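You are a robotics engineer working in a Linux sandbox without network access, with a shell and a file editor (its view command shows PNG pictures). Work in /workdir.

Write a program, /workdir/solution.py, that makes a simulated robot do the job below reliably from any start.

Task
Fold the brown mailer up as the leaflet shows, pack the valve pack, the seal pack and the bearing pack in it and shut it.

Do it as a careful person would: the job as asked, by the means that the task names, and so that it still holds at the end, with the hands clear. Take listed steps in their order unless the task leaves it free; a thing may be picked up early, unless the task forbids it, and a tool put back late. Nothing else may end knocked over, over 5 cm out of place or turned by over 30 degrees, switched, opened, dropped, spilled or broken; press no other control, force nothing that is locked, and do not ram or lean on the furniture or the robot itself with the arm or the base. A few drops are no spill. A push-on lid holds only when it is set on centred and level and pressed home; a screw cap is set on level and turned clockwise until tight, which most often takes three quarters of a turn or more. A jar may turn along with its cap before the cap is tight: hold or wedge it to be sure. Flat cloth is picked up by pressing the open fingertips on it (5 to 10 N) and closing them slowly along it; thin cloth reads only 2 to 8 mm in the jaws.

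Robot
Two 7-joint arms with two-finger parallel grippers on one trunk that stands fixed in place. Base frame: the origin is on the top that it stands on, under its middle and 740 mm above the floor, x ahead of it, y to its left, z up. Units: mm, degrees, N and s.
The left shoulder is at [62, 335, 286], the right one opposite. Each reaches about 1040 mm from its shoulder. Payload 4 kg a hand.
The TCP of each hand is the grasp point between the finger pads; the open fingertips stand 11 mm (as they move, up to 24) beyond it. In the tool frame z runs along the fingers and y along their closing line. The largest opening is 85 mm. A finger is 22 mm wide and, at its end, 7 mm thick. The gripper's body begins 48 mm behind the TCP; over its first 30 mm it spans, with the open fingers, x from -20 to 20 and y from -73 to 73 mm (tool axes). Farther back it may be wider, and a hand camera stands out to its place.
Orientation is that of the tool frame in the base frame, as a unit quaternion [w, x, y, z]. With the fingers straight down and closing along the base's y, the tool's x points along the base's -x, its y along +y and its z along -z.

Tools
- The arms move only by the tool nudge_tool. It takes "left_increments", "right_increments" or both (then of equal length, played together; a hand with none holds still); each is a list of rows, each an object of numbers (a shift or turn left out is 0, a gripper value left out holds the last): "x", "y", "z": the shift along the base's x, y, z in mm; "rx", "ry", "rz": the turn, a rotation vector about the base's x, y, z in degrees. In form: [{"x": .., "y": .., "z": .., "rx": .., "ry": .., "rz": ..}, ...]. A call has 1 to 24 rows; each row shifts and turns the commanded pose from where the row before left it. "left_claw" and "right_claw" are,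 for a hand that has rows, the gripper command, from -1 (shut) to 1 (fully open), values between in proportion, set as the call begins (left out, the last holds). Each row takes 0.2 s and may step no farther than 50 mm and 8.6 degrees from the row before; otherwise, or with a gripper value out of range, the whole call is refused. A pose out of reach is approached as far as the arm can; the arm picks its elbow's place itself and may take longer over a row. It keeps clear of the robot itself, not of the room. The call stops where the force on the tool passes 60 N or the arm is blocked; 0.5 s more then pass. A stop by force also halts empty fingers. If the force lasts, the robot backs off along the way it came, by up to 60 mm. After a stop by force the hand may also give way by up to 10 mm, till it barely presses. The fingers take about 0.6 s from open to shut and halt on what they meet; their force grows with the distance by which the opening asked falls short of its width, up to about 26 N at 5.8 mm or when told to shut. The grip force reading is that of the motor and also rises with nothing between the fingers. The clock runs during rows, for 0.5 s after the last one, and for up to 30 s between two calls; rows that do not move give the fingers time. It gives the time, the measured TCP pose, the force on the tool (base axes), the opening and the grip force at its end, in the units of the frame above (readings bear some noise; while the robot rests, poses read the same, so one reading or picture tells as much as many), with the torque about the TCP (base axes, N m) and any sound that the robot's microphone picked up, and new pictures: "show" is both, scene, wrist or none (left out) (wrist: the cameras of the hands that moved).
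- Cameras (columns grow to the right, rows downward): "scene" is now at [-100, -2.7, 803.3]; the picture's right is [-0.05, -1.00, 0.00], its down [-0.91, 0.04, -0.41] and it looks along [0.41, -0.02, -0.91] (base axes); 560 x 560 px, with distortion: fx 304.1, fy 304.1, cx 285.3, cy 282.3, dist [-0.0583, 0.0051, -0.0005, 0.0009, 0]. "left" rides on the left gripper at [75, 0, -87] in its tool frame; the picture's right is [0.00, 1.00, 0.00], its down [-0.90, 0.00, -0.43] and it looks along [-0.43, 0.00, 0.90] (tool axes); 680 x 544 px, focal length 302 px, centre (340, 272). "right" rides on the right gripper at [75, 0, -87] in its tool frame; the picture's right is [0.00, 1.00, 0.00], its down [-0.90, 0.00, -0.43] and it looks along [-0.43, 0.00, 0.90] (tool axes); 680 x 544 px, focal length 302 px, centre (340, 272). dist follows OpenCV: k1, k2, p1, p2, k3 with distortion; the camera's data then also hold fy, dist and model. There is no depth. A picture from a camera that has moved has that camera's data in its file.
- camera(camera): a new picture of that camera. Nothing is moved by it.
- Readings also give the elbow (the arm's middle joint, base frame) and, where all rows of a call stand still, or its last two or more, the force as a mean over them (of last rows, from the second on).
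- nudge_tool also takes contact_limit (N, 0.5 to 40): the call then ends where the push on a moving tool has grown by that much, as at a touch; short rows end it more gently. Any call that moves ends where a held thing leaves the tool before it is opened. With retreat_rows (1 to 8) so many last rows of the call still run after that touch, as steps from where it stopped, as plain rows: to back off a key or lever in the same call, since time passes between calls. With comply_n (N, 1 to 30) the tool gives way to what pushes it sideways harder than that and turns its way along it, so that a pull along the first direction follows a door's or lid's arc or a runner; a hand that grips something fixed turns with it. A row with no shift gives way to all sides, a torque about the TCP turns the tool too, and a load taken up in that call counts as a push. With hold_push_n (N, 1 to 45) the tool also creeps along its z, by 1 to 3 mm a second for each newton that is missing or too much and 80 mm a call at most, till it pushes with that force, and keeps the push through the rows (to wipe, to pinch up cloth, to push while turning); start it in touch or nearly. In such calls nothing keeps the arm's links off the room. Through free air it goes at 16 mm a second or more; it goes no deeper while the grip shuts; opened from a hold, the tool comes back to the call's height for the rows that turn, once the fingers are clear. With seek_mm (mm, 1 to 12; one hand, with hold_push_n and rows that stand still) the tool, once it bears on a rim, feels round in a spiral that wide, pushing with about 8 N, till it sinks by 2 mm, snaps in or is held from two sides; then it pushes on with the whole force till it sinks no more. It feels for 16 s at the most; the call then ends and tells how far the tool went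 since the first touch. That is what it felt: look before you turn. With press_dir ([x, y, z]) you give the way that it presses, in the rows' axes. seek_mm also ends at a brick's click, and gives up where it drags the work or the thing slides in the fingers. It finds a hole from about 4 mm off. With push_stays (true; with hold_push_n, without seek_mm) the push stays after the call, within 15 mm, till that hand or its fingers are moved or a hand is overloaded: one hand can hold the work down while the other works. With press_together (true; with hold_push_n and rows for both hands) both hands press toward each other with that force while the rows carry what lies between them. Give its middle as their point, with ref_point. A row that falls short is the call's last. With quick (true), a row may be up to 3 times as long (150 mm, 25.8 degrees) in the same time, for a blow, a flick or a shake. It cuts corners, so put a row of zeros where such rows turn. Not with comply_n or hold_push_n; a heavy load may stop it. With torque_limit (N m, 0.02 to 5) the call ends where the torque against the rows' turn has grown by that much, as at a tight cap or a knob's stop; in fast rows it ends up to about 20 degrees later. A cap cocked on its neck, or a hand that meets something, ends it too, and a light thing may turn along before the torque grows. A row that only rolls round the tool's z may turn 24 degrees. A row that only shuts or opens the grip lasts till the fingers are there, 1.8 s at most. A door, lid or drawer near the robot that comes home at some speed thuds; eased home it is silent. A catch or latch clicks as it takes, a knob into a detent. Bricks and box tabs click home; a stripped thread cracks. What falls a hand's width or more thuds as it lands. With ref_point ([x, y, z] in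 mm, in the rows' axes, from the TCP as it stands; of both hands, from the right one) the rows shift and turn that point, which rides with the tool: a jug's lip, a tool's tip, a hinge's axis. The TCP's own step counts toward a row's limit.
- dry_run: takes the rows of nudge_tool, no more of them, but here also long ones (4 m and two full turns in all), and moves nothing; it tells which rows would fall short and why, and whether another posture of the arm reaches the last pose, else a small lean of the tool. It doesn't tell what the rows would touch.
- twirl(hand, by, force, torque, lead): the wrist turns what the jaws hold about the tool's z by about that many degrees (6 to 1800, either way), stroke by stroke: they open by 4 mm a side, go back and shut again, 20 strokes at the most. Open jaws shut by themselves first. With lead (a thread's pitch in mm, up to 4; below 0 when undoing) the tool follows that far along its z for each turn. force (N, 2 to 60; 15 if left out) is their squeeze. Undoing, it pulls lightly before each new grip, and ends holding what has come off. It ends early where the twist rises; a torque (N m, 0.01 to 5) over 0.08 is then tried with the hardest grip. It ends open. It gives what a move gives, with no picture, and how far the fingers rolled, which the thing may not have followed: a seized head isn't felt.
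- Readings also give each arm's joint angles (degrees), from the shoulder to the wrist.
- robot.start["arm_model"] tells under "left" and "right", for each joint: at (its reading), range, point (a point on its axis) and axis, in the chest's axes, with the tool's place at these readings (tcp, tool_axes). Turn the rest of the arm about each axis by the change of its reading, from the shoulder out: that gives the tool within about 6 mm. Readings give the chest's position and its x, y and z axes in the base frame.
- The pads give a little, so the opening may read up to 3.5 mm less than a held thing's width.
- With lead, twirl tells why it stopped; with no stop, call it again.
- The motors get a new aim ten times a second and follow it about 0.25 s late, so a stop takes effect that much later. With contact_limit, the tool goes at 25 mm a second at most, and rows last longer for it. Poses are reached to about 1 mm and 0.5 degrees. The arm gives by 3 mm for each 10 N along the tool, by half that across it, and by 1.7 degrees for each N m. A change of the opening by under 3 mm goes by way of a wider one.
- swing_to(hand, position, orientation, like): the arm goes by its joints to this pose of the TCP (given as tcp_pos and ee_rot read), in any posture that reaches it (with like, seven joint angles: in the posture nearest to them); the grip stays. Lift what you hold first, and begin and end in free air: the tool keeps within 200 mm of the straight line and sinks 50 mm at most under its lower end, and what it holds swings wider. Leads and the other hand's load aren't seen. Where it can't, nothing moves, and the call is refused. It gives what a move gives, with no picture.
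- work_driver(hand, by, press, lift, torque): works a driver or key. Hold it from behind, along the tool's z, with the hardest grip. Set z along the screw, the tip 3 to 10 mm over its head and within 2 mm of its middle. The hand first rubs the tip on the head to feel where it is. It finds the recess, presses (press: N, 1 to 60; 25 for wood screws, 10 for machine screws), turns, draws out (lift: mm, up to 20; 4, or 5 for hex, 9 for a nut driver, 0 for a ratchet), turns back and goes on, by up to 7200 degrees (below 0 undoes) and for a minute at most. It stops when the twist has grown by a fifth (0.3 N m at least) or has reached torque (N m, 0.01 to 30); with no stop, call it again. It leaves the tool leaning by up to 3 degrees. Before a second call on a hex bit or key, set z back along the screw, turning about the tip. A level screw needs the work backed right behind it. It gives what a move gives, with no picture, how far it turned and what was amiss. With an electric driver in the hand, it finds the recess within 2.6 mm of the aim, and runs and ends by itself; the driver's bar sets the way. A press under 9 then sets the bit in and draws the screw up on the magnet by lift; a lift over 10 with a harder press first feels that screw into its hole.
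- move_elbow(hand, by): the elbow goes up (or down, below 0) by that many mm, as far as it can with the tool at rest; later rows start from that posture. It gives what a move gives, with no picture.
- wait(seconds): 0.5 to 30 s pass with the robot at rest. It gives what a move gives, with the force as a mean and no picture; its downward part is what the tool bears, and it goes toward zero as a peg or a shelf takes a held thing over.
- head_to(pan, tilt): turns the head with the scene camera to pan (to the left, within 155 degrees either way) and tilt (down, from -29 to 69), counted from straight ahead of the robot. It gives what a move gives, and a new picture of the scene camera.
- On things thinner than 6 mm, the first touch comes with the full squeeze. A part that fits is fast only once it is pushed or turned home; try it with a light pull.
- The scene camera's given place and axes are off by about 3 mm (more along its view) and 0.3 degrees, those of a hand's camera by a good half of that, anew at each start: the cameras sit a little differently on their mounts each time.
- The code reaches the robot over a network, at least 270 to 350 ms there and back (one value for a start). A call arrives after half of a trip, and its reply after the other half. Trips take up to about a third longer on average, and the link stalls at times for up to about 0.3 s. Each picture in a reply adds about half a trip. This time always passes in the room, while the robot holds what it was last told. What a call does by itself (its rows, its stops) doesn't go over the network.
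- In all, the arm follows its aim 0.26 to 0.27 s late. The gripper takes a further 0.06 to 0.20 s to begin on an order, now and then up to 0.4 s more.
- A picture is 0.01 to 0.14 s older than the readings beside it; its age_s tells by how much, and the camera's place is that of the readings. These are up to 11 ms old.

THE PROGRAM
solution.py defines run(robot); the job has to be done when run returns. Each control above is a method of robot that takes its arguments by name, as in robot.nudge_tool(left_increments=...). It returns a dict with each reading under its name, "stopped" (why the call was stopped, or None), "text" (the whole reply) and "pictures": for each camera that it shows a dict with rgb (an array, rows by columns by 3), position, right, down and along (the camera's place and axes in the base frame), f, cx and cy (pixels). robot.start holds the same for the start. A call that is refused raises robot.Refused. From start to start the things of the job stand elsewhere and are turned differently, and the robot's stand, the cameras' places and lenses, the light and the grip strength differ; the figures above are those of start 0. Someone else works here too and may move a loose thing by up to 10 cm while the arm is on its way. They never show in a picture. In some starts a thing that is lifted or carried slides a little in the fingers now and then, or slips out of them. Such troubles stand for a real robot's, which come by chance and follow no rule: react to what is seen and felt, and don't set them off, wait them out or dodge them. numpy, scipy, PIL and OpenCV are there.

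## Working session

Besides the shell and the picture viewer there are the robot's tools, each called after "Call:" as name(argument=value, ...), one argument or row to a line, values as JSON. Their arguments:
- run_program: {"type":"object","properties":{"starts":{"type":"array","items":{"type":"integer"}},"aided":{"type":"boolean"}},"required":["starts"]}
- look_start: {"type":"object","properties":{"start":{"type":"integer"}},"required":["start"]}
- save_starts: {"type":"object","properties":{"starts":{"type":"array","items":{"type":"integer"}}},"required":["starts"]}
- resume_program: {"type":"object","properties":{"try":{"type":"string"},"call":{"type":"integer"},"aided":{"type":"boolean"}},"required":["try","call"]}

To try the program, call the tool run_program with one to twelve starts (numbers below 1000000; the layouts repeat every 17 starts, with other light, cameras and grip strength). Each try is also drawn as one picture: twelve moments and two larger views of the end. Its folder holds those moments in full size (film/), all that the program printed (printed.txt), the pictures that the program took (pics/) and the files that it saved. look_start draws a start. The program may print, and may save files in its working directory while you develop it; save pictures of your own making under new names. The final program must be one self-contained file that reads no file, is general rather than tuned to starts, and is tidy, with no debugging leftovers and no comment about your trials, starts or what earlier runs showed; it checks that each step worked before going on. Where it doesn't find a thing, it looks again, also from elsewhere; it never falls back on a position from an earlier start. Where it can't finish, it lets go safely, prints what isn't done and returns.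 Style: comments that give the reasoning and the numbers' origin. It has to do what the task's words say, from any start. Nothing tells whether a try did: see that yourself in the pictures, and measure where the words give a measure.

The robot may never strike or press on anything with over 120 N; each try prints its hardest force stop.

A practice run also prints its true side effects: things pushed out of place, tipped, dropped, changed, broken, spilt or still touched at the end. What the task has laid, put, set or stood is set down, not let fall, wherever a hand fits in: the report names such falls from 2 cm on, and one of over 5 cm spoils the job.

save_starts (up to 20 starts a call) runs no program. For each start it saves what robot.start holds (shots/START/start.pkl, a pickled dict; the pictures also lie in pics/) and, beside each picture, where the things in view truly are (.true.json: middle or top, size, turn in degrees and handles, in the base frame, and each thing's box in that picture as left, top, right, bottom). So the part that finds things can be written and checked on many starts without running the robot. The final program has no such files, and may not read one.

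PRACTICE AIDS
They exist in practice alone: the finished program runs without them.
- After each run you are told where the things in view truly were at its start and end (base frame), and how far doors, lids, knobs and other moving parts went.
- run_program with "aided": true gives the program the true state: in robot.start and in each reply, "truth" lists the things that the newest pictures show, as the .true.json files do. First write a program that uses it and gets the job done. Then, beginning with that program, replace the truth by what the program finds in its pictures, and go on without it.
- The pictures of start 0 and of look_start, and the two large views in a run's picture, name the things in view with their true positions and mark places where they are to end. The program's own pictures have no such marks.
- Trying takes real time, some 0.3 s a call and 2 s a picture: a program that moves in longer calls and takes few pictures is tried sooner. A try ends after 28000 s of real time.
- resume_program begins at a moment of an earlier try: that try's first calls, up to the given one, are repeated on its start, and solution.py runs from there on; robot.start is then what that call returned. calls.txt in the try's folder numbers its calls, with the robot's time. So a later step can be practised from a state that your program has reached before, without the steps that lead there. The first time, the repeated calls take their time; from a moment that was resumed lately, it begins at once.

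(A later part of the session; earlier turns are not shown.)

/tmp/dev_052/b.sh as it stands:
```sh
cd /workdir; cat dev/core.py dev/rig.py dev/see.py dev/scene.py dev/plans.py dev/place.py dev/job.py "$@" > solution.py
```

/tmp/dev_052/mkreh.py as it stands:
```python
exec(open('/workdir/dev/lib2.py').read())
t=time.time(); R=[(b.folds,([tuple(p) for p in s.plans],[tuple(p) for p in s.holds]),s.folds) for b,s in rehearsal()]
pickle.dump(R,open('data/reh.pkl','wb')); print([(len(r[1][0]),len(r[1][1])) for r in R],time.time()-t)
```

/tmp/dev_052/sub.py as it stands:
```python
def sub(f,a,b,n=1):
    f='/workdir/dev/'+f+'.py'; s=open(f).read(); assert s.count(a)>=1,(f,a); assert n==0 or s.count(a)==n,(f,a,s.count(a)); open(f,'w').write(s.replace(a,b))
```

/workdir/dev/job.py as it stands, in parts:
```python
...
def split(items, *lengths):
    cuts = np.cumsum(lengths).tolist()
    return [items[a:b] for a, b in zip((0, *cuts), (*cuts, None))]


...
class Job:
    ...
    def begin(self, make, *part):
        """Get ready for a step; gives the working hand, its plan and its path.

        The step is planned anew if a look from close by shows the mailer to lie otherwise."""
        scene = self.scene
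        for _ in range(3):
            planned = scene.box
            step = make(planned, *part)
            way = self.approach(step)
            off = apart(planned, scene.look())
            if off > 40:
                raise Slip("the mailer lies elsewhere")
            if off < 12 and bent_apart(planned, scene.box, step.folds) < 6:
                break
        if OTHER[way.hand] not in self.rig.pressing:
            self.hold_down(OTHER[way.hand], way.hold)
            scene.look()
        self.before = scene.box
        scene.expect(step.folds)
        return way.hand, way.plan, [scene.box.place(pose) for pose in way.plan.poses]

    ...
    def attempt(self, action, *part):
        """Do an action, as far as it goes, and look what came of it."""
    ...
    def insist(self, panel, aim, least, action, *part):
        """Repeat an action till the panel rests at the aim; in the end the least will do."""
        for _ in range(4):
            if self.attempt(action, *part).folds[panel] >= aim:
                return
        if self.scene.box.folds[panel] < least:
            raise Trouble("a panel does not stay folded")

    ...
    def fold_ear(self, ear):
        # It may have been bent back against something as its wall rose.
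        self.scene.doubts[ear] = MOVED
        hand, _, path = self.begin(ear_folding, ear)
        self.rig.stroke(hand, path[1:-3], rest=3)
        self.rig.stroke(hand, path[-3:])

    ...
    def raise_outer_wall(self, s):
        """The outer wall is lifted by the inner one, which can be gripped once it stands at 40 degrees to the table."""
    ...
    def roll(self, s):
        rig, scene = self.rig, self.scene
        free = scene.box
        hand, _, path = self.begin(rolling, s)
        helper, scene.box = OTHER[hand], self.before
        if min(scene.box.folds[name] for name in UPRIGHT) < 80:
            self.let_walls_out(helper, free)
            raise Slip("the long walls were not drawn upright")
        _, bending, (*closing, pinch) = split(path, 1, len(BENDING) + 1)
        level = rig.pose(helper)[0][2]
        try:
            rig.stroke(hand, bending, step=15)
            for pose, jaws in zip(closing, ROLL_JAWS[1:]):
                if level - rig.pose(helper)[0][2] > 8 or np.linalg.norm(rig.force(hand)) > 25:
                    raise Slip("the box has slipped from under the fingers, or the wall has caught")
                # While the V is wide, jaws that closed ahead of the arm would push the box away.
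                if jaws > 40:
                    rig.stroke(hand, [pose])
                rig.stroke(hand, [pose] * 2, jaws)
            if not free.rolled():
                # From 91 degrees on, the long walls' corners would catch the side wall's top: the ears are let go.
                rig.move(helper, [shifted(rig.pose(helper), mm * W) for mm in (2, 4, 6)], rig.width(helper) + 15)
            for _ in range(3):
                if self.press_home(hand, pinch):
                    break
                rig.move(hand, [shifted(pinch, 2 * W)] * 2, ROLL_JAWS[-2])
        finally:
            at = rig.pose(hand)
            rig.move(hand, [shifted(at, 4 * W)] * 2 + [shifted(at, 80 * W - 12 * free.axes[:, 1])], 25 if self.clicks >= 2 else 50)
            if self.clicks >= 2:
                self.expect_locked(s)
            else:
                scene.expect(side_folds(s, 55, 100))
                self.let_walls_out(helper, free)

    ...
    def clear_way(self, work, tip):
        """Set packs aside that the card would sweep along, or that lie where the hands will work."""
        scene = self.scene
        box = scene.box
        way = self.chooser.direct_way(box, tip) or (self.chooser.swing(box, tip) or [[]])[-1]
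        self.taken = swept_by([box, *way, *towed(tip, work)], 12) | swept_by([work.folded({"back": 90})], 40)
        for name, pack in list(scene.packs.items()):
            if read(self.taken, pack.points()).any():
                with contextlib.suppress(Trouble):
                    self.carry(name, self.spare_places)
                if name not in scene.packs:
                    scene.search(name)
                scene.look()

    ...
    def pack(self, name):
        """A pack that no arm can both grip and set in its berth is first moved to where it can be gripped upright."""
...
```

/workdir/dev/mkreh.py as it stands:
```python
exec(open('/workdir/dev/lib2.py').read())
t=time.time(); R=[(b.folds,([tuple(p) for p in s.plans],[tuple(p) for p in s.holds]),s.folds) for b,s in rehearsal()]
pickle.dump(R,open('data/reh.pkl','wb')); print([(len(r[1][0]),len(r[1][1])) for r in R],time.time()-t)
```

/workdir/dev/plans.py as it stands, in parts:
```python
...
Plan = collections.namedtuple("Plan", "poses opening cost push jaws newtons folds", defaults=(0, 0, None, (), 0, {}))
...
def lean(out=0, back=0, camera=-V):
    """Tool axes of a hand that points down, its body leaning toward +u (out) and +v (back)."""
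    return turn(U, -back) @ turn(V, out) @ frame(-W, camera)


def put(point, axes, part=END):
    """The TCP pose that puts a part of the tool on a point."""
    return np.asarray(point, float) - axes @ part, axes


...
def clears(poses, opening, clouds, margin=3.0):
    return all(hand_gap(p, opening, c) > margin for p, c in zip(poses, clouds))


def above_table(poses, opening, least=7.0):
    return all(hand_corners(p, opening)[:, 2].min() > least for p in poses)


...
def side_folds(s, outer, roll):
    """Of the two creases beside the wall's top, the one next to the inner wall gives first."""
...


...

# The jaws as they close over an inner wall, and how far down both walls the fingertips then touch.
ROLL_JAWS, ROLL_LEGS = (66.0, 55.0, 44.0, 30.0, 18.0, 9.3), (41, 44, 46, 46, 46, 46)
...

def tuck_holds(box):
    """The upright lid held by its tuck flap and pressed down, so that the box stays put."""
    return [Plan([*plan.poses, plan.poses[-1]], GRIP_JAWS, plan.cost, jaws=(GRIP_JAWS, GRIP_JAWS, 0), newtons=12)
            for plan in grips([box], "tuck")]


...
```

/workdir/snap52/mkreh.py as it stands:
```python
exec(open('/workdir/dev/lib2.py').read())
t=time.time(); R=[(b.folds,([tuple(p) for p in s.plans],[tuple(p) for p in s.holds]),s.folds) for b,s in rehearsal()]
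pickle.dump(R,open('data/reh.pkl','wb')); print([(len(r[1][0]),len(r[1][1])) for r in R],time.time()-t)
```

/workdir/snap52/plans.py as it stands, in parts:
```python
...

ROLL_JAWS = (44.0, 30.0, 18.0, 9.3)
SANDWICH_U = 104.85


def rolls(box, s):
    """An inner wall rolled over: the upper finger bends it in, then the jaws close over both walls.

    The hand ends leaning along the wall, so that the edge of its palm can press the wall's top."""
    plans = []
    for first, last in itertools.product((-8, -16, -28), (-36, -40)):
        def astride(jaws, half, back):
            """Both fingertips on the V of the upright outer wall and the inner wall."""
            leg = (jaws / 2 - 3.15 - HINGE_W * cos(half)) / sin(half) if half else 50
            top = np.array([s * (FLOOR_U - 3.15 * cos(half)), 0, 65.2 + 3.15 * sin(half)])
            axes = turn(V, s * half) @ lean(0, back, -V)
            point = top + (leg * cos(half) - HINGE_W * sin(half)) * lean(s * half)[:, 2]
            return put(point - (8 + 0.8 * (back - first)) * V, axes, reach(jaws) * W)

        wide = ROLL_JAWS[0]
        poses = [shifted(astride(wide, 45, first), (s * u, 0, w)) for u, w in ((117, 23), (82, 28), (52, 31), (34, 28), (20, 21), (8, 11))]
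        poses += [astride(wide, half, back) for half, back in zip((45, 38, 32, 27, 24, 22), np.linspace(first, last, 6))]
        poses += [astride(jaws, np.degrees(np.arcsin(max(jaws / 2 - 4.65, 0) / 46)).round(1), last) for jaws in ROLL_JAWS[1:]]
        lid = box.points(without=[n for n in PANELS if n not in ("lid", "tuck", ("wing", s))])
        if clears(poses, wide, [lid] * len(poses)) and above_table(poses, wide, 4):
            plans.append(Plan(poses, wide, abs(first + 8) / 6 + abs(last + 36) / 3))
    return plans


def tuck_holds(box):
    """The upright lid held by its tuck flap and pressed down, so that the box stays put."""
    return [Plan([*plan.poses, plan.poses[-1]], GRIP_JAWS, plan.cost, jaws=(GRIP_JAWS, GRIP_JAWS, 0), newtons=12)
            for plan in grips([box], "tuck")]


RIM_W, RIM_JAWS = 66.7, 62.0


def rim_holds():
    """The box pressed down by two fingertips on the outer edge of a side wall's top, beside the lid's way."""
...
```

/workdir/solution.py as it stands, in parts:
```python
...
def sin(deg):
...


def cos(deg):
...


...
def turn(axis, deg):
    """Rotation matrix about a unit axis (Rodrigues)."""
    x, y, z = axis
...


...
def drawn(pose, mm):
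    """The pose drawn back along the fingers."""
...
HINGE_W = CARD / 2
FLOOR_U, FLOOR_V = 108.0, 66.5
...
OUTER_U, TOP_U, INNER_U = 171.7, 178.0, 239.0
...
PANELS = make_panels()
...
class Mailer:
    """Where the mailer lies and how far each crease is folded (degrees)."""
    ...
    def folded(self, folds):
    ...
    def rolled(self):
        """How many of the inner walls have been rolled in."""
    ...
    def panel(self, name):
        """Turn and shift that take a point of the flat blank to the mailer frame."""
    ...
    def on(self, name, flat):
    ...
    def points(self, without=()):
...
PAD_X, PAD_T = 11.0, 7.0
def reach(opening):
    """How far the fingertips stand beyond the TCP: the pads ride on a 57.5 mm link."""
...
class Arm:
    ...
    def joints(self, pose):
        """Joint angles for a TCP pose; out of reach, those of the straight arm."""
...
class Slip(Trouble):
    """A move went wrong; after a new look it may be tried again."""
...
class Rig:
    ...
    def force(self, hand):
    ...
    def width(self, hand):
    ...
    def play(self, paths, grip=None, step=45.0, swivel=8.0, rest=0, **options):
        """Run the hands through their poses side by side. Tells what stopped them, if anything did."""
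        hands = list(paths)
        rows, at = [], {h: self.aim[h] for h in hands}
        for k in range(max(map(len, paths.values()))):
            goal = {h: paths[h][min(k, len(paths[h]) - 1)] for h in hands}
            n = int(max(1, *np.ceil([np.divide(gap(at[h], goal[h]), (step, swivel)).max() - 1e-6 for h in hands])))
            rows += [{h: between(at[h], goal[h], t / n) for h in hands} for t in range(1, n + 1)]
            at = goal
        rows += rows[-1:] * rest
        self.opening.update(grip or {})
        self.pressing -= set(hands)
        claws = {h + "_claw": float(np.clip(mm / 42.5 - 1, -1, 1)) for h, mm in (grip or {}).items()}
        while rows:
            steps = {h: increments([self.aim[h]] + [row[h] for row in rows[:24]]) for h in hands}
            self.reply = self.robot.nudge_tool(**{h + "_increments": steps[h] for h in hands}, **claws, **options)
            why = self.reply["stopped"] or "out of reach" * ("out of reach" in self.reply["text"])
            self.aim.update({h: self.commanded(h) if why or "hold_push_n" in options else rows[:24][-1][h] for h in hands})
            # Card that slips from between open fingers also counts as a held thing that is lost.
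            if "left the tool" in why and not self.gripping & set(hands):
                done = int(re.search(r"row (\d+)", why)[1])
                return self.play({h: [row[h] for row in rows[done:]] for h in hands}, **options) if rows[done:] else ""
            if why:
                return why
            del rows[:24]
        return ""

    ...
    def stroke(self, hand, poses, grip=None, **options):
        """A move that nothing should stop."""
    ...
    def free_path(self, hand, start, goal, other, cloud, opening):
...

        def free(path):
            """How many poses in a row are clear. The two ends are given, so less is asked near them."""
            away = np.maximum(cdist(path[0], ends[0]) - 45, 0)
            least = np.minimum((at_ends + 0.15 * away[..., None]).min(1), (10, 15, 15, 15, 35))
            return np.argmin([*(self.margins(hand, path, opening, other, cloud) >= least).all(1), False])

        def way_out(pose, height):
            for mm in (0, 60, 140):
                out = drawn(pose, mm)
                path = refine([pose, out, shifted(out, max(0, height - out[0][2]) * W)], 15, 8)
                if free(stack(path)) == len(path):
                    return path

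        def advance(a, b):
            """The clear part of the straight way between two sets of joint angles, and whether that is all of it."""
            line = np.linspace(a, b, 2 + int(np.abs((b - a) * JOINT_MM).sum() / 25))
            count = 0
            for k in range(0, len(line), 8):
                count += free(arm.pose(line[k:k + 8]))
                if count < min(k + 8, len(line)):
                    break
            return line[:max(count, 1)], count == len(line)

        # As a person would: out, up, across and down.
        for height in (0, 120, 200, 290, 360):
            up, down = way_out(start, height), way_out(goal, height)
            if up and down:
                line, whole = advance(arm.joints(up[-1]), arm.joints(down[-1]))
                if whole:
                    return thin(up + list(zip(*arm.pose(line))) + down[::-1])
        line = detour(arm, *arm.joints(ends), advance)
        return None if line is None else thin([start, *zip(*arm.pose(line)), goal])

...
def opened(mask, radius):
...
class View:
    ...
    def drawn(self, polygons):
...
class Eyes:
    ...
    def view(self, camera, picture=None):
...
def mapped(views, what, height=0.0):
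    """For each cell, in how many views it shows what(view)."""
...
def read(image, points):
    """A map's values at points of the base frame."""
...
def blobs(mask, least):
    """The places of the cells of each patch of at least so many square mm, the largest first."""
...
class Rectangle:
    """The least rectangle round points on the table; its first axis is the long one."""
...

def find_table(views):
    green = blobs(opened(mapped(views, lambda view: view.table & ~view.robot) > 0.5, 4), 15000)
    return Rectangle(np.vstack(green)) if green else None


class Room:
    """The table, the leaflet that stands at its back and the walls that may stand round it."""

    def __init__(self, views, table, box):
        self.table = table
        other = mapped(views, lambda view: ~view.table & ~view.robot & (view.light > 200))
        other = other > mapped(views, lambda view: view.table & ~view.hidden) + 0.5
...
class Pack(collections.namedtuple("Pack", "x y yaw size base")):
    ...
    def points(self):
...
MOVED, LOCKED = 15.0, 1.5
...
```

```bash
cd /workdir; cat > /tmp/e.py <<'E'
exec(open('dev/sub.py').read())
sub('see','''def find_table(views):
    green = blobs(opened(mapped(views, lambda view: view.table & ~view.robot) > 0.5, 4), 15000)
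    return Rectangle(np.vstack(green)) if green else None
''','''def find_table(views):
    """The table is green. So is a shadow on the wall to a camera with that cast, but not half as much."""
    seen = mapped(views, lambda view: ~view.robot)
    green = mapped(views, lambda view: view.green * ~view.robot) / np.maximum(seen, 0.5)
    table = mapped(views, lambda view: view.table & ~view.robot) > 0.5
    if not (table & (green > 0.11)).any():
        return None
    own, others = np.median(green[table & (green > 0.11)]), np.percentile(green[(seen > 0.5) & (green < 0.11)], 70)
    patches = blobs(opened(table & (green > others + 0.4 * (own - others)), 4), 15000)
    return Rectangle(np.vstack(patches)) if patches else None
''')
# roll
s=open('dev/plans.py').read()
a=s.index('# The jaws as they close over an inner wall'); b=s.index('def tuck_holds')
s=s[:a]+'''ROLL_JAWS = (44.0, 30.0, 18.0, 9.3)
# Shares of the way at which an inner wall is bent in, and then half the angle between it and the outer wall.
BENDING, CLOSING = (0, 0.25, 0.5, 0.7, 0.87), (45, 38, 32, 27, 24, 22)


def rolls(box, s):
    """An inner wall rolled over: the upper finger bends it in, then the jaws slide down over both walls and close.

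    While it bends the wall, the finger keeps to one spot, 35 mm from the crease, and follows the
    way that the two creases take by themselves; sliding, it would drag the box along.
    The hand ends leaning along the wall, so that the edge of its palm can press the wall's top."""
    outer, roll = box.folds["outer", s], box.folds["top", s] + box.folds["inner", s]
    way = [(outer - 8, roll - 12), *((outer + share * (90 - outer), roll + share ** 1.8 * (92 - roll)) for share in BENDING)]
    lid = box.points(without=[n for n in PANELS if n not in ("lid", "tuck", ("wing", s))])
    wide, plans = ROLL_JAWS[0], []
    for first, last in itertools.product((-8, -16, -28), (-36, -40)):
        def astride(jaws, half, back):
            """Both fingertips on the V of the upright outer wall and the inner wall."""
            leg = (jaws / 2 - 3.15 - HINGE_W * cos(half)) / sin(half) if half else 50
            top = np.array([s * (FLOOR_U - 3.15 * cos(half)), 0, 65.2 + 3.15 * sin(half)])
            point = top + (leg * cos(half) - HINGE_W * sin(half)) * lean(s * half)[:, 2]
            return put(point - (8 + 0.8 * (back - first)) * V, turn(V, s * half) @ lean(0, back, -V), reach(jaws) * W)

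        axes, poses = astride(wide, CLOSING[0], first)[1], []
        tip = np.array([(x, -np.sign(s * axes[0, 1]) * (wide / 2 + y), reach(wide)) for x in (-PAD_X, PAD_X) for y in (0, PAD_T)])
        for state in (box.folded(side_folds(s, *folds)) for folds in way):
            normal = state.panel(("inner", s))[0][:, 2]
            depth = tip @ axes.T @ normal
            point = state.on(("inner", s), (s * (TOP_U + 35), -8, 0)) - (depth.max() - depth.mean()) * normal
            poses.append(put(point, axes, tip.mean(0)))
        poses += [astride(wide, half, back) for half, back in zip(CLOSING, np.linspace(first, last, len(CLOSING)))]
        poses += [astride(jaws, np.degrees(np.arcsin(max(jaws / 2 - 4.65, 0) / 46)).round(1), last) for jaws in ROLL_JAWS[1:]]
        if clears(poses, wide, [lid] * len(poses)) and above_table(poses, wide, 4):
            plans.append(Plan(poses, wide, abs(first + 8) / 6 + abs(last + 36) / 3))
    return plans


'''+s[b:]
open('dev/plans.py','w').write(s)
s=open('dev/job.py').read()
a=s.index('        _, bending, (*closing, pinch)'); b=s.index('            if not free.rolled():\n                # From 91')
s=s[:a]+'''        _, bending, closing, (*pinching, pinch) = split(path, 1, len(BENDING) + 1, len(CLOSING) - 1)
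        level = rig.pose(helper)[0][2]
        try:
            for poses, jaws in [(bending, None), (closing, None), *(([pose] * 2, jaws) for pose, jaws in zip(pinching, ROLL_JAWS[1:]))]:
                rig.stroke(hand, poses, jaws, step=15)
                if level - rig.pose(helper)[0][2] > 8:
                    raise Slip("the box has slipped from under the other hand")
                if np.linalg.norm(rig.force(hand)) > 25 or rig.width(hand) > rig.opening[hand] + 9:
                    raise Slip("the inner wall has caught on something")
'''+s[b:]
open('dev/job.py','w').write(s)
sub('job',"25 if self.clicks >= 2 else 50)","rig.width(hand) + (16 if self.clicks >= 2 else 28))")
sub('job','''        free = scene.box
        hand, _, path = self.begin(rolling, s)''','''        free = scene.box
        # The other hand may have brushed these walls.
        scene.doubts |= {("outer", s): MOVED, ("inner", s): MOVED}
        hand, _, path = self.begin(rolling, s)''')
sub('job','''            for _ in range(3):
                self.attempt(self.roll, s)''','''            for _ in range(4):
                if self.scene.box.folds["outer", s] < 25:
                    self.raise_outer_wall(s)
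                self.attempt(self.roll, s)''')
sub('job','''        hand, _, path = self.begin(ear_folding, ear)
''','''        hand, _, path = self.begin(ear_folding, ear)
        self.scene.doubts[PANELS[ear][0]] = MOVED / 3
''')
sub('job','''        for name, pack in list(scene.packs.items()):
            if read(self.taken, pack.points()).any():''','''        for name in list(scene.packs) * 3:
            if name in scene.packs and read(self.taken, scene.packs[name].points()).any():''')
sub('rig','''                return self.play({h: [row[h] for row in rows[done:]] for h in hands}, **options) if rows[done:] else ""''','''                return self.play({h: [row[h] for row in rows[done:] or rows[-1:]] for h in hands}, **options)''')
sub('rig','''        def free(path):
            """How many poses in a row are clear. The two ends are given, so less is asked near them."""
            away = np.maximum(cdist(path[0], ends[0]) - 45, 0)
            least = np.minimum((at_ends + 0.15 * away[..., None]).min(1), (10, 15, 15, 15, 35))
''','''        def free(path, tight=True):
            """How many poses in a row are clear. The two ends are given, so less is asked near them."""
            away = cdist(path[0], ends[0])[..., None]
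            more = np.maximum(0.15 * (away - 45), 0.4 * (away - 10) * (0, 0, 1, 1, 0) * (not tight))
            least = np.minimum((at_ends + np.maximum(more, 0)).min(1), (10, 15, 15, 15, 35))
''')
sub('rig','''        def way_out(pose, height):
            for mm in (0, 60, 140):
                out = drawn(pose, mm)
''','''        @functools.cache
        def way_out(end, height):
            pose = (start, goal)[end]
            for mm in (0, 60, 140):
                out = drawn(pose, mm)
''')
sub('rig',"def advance(a, b):","def advance(a, b, tight=True):")
sub('rig',"count += free(arm.pose(line[k:k + 8]))","count += free(arm.pose(line[k:k + 8]), tight)")
sub('rig','''        # As a person would: out, up, across and down.
        for height in (0, 120, 200, 290, 360):
            up, down = way_out(start, height), way_out(goal, height)
            if up and down:
                line, whole = advance(arm.joints(up[-1]), arm.joints(down[-1]))''','''        # As a person would: out, up, across and down. The arm cuts corners by some 10 mm, so tight ways come last.
        for tight, height in itertools.product((False, True), (0, 120, 160, 200, 290, 360)):
            if (up := way_out(0, height)) and (down := way_out(1, height)):
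                line, whole = advance(arm.joints(up[-1]), arm.joints(down[-1]), tight)''')
E
python3 /tmp/e.py; sh dev/b.sh dev/dbg.py; cat > /tmp/t.py <<'E'
exec(open('/workdir/solution.py').read().split('# ---- development helpers')[0])
np.set_printoptions(precision=1,suppress=True,linewidth=200)
for s in (1,):
  for o,r in ((45,48),(39,52),(55,100),(28,50)):
    box=Mailer(0,0,0,{'front':90,'back':92}|side_folds(s,o,r))
    ps=rolls(box,s); print(o,r,len(ps))
    if ps: print(*[(q[0]+q[1]@(0,22,reach(44)))[::2] for q in ps[0].poses[:9]])
E
python3 /tmp/t.py; for r in 053_start34 053_start36 053_start38 053_start45; do python3 dev/q22.py 'push_lid' 1 12 $r; python3 dev/q22.py 'shut' 1 14 $r; done; python3 dev/q22.py 'shut' 2 14 053_start36 053_start38
```

```text
45 48 6
[181.7  73.1] [163.1  83.7] [142.9  91.9] [118.4  93.3] [99.3 89. ] [84.7 81.4] [78.4 71.2] [74.8 63.6] [72.2 55.3]
39 52 6
[186.9  66.4] [169.3  78.2] [147.8  88.8] [121.8  91.9] [101.4  88.4] [85.6 81.2] [78.4 71.2] [74.8 63.6] [72.2 55.3]
55 100 6
[135.6  77.1] [120.7  74.9] [109.3  76.3] [97.8 76.4] [88.8 75.6] [81.1 74.3] [78.4 71.2] [74.8 63.6] [72.2 55.3]
28 50 6
[199.3  49.9] [184.7  65. ] [161.8  82.5] [131.7  91. ] [106.8  89. ] [87.8 82. ] [78.4 71.2] [74.8 63.6] [72.2 55.3]
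== 053_start34 | way425 42 left lean(-0,-0,-v)@[0 141 148] hold lean(-31,-0,-u)@[-110 14 61] | look428 (343,-2,90) shift 1 back=86 lid=-9 tuck=55~8 w-=98~3 | err 2.7 | 430 l[1 -32 81] F[-0.3 -1.2 1] w0.4 | 431 l[1 22 158] F[-0.2 0.6 -0.6] w0.4 | look434 (345,-0,90) shift 3 back=91 lid=48 tuck=56 | err 1.8 w+:92/95
== 053_start34 | way435 40 left lean(-0,10,+u)@[0 -30 171] hold lean(-31,-0,-u)@[-110 14 61] | look438 (345,1,90) shift 1 lid=48 w+=91~4 | err 1.6 w+:91/95 | 439 l[-0 -23 104] F[-0.4 -5.1 4.3] w53.6 | 440 l[-0 -29 88] F[0.2 -3.2 1.6] w53.1 STOP row 2 (left hand): the held thing left the tool; the commanded pose is now the measured one | 442 l[1 -57 64] F[0.9 0.1 4.9] w52.3 | 442 l[1 -57 64] F[0.9 0.1 4.9] w52.3 | 443 l[2 -58 125] F[-0.4 0.2 0.3] w52.3 | look446 (361,4,87) shift 23 back=87 lid=93 tuck=89~15 | err 0.8 i-:90/94 t-:90/86 w+:91/95 tuck:89/85
== 053_start36 | way403 41 left lean(-0,-0,-v)@[0 135 153] hold lean(-31,-0,-u)@[-110 14 61] | look406 (337,5,91) shift 1 lid=-5 tuck=55~8 | err 2.8 w+:89/97 t-:90/86 | 408 l[-0 -34 84] F[0.7 0.9 1.7] w0.0 | 409 l[-2 25 160] F[0.2 -0.8 -0.5] w0.0 | look412 (338,6,90) shift 2 back=92 lid=46 tuck=55 w+=86 | err 2.1 w+:86/97 t-:90/86
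== 053_start36 | way413 40 left lean(-0,10,+u)@[0 -31 172] hold lean(-31,-0,-u)@[-110 14 61] | look416 (338,7,90) shift 1 lid=47 | err 1.9 w+:84/97 t-:90/86 | 417 l[0 -24 104] F[-2 -3.1 2.8] w52.6 | 418 l[-0 -30 95] F[-0.9 -2.8 2.9] w53.5 STOP row 2 (left hand): the held thing left the tool; the commanded pose is now the measured one | 420 l[-2 -55 69] F[0.7 3.8 14.1] w53.5 | 420 l[-2 -55 69] F[0.7 3.8 14.1] w53.5 | 421 l[-1 -52 130] F[-0.5 0.1 -0.5] w52.2 | look424 (338,8,91) shift 1 lid=56 tuck=46 w+=82 o-=89 | err 2.1 front:92/85 w+:82/97 t-:90/86
== 053_start38 | way419 42 left lean(-0,-0,-v)@[0 133 155] hold lean(-31,-0,-u)@[-110 14 61] | look422 (340,-2,92) shift 1 lid=-1 tuck=54~8 | err 2.4 | 424 l[-1 -31 81] F[1.1 0.1 1.6] w0.0 | 425 l[0 24 159] F[-1 -1.1 -0.8] w0.0 | look428 (342,-1,92) shift 3 back=90 lid=49 tuck=53 | err 3.7 t+:92/85 i+:90/94 w+:92/96
== 053_start38 | way429 40 left lean(-0,10,+u)@[0 -30 172] hold lean(-31,-0,-u)@[-110 14 61] | look432 (342,-0,92) shift 1 lid=49 | err 2.8 t+:92/85 i+:90/94 w+:92/96 | 433 l[0 -22 101] F[1.1 -1.6 2.4] w49.9 STOP row 10 (right hand): the held thing left the tool; the commanded pose is now the measured one | 434 l[-0 -25 80] F[-0.5 -0.6 0.7] w52.5 | 435 l[-1 -55 63] F[-1.1 0.4 4.2] w54.2 | 436 l[-0 -55 122] F[-0.1 -1 -0.5] w52.7 | look439 (324,6,89) shift 24 lid=66 tuck=43 | err 2.6 t+:92/85 i+:90/95 w+:92/96
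== 053_start45 | way423 40 left lean(-0,-0,-v)@[0 128 157] hold lean(-26,-0,-u)@[-111 14 61] | look426 (342,-1,89) shift 1 lid=1 tuck=53~8 w+=94~3 | err 2.3 i-:90/94 t-:90/86 | 428 l[-2 -33 80] F[0.5 -0.4 1.5] w0.0 | 429 l[-6 24 157] F[0 -0.2 0.1] w0.0 | look432 (343,-1,89) shift 2 back=90 lid=49 tuck=53 o-=91 | err 2.5 i-:90/94 t-:90/86
== 053_start45 | way433 39 left lean(-0,10,+u)@[0 -31 171] hold lean(-26,-0,-u)@[-111 14 61] | look436 (343,-1,89) shift 0 lid=49 | err 2.8 t-:90/86 | 437 l[1 -23 103] F[-1.4 -5 3.9] w52.8 | 438 l[2 -29 79] F[-0.6 -2.8 2] w52.8 | 439 l[1 -55 63] F[-0.3 0.9 7] w52.3 | 440 l[2 -55 123] F[-0 0.4 0.1] w52.3 | look443 (342,-1,89) shift 1 front=94 back=84 lid=94 tuck=88~15 | err 2.7 i-:90/94 t-:90/85 tuck:88/83
== 053_start36 | way429 43 left lean(-0,10,+u)@[0 -39 165] hold lean(-31,-0,-u)@[-110 14 61] | look432 (338,8,90) shift 0 | err 3.1 front:93/85 w+:81/97 t-:90/86 | 433 l[-1 -26 98] F[-0.1 -4.4 2.6] w53.1 | 434 l[-1 -29 80] F[1.7 -4.1 0.8] w53.1 | 435 l[-2 -56 63] F[0 1.7 6.7] w52.0 | 436 l[-5 -56 123] F[0 0.1 1] w51.6 | look439 (338,7,91) shift 2 front=85 back=85 lid=90 tuck=75 | err 1.6 w+:81/97 lid:90/96 t-:90/86 tuck:75/82
== 053_start38 | way445 28 left lean(-0,10,+u)@[0 -40 165] hold lean(-31,-0,-u)@[-110 -10 61] | look448 (324,6,89) shift 0 | err 2.3 t+:91/84 i+:90/95 w+:91/96 | 449 r[-113 -10 65] F[-0.3 -0.4 -0.1] w62.2 | 450 r[-112 -10 61] F[-2.6 2.8 31.2] w64.8 | look453 (325,6,89) shift 0 w+=90~4 | err 2.6 t+:91/84 i+:90/95 w+:90/96 | 454 l[-1 -26 97] F[-0.7 -4.7 2.7] w53.6 | 455 l[-1 -30 80] F[1 -3.7 2.3] w53.3 | 457 l[1 -55 63] F[-0.5 -0.1 5.2] w52.5 | 457 l[1 -55 63] F[-0.5 -0.1 5.2] w52.5 | 458 l[1 -55 122] F[0.4 0.4 -0.6] w52.5 | look461 (324,6,89) shift 1 back=85 lid=87~11 tuck=88~15 | err 2.4 t+:92/84 i+:90/96 lid:87/96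 w+:90/96 tuck:88/83
```

```bash
cd /workdir && ls && ls dev && wc -l dev/*.py solution.py && cat dev/b.sh && cat dev/mk.sh
```

```text
data
dev
mock
pics
rep
runs
shots
snap52
solution.py
start0
b.sh
base0.py
base1.py
col.npy
core.py
dbg.py
e1.py
e2.py
e3.py
e4.py
grip.py
job.py
job_old.py
kin.py
lay.py
lib.py
lib2.py
mk.sh
mkreh.py
mock.py
p1.py
p2.py
p3.py
place.py
plans.py
q1.py
q10.py
q11.py
q12.py
q13.py
q14.py
q15.py
q2.py
q20.py
q21.py
q22.py
q23.py
q24.py
q25.py
q26.py
q27.py
q3.py
q4.py
q5.py
q6.py
q7.py
q8.py
q9.py
r1.py
rect.py
rig.py
rl.py
s019.pkl
s028.pkl
s030.pkl
scene.py
scene_050.py
see.py
see_050.py
sub.py
t1.py
t2.py
t3.py
t4.py
t5.py
t6.py
t7.py
top.py
v1.py
v2.py
v3.py
v4.py
    37 dev/base0.py
    65 dev/base1.py
   393 dev/core.py
   147 dev/dbg.py
    33 dev/e1.py
    23 dev/e2.py
    10 dev/e3.py
    20 dev/e4.py
    19 dev/grip.py
   565 dev/job.py
   305 dev/job_old.py
    42 dev/kin.py
    25 dev/lay.py
    19 dev/lib.py
    20 dev/lib2.py
     3 dev/mkreh.py
    80 dev/mock.py
     8 dev/p1.py
     9 dev/p2.py
    10 dev/p3.py
   241 dev/place.py
   525 dev/plans.py
     9 dev/q1.py
    14 dev/q10.py
    10 dev/q11.py
    14 dev/q12.py
    11 dev/q13.py
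    15 dev/q14.py
    16 dev/q15.py
    13 dev/q2.py
    34 dev/q20.py
    11 dev/q21.py
    12 dev/q22.py
    12 dev/q23.py
    14 dev/q24.py
     6 dev/q25.py
    11 dev/q26.py
    20 dev/q27.py
    22 dev/q3.py
     9 dev/q4.py
     8 dev/q5.py
    23 dev/q6.py
     3 dev/q7.py
     8 dev/q8.py
     6 dev/q9.py
     2 dev/r1.py
    21 dev/rect.py
   381 dev/rig.py
    35 dev/rl.py
   154 dev/scene.py
   141 dev/scene_050.py
   457 dev/see.py
   446 dev/see_050.py
     2 dev/sub.py
    19 dev/t1.py
     9 dev/t2.py
    16 dev/t3.py
    14 dev/t4.py
    12 dev/t5.py
    12 dev/t6.py
    10 dev/t7.py
    20 dev/top.py
    19 dev/v1.py
    13 dev/v2.py
    13 dev/v3.py
    14 dev/v4.py
  2863 solution.py
  7573 total
cd /workdir; cat dev/core.py dev/rig.py dev/see.py dev/scene.py dev/plans.py dev/place.py dev/job.py "$@" > solution.py
cd /workdir; export OMP_NUM_THREADS=1 OPENBLAS_NUM_THREADS=1
echo "$@" | tr ' ' '\n' | xargs -P2 -I{} sh -c 'timeout 500 python3 -u dev/mock.py {} > mock/{}.out 2>&1'
for n in "$@"; do cat mock/$n.out; done | sed 's/fold_ear_be+ fold_ear_fe+ fold_ear_be- fold_ear_fe-/EARS/; s/prise_i+ bend_outer_lifting_1 prise_i- bend_outer_lifting_-1/SIDES/; s/fold_wing_1 fold_wing_-1 bend_tuck_folding/FLAPS/; s/overfold EARS SIDES roll_1 roll_-1/BOX/; s/_spare_places/-sp/g; s/_berths/-IN/g; s/carry_//g; s/prise_front haul drag tip_floor drag/WALLS/' | cut -c1-500
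```

```bash
cd /workdir
time python3 dev/mkreh.py && time sh dev/mk.sh 12 5
```

```text
[(160, 152), (43, 128), (118, 125), (44, 106), (114, 88), (10, 85), (7, 85), (10, 77), (7, 77), (6, 6), (6, 33), (70, 50), (70, 50), (36, 8), (72, 8), (36, 8)] 31.915366649627686
start 12: WALLS overfold EARS SIDES !! MOCK call 88 {'arms': (-6,)} roll_1 roll_-1 valve-IN seal-sp seal-IN bearing-IN FLAPS push_lid shut stand_back [194 590s] cpu 73
start 5: valve-sp seal-sp bearing-sp prise_front haul drag haul drag tip_floor haul drag BOX valve-IN seal-IN bearing-IN FLAPS push_lid shut stand_back [235 687s] cpu 102
real	0m32.969s
user	0m33.023s
sys	0m0.144s

real	1m43.715s
user	2m55.849s
sys	0m1.978s
```

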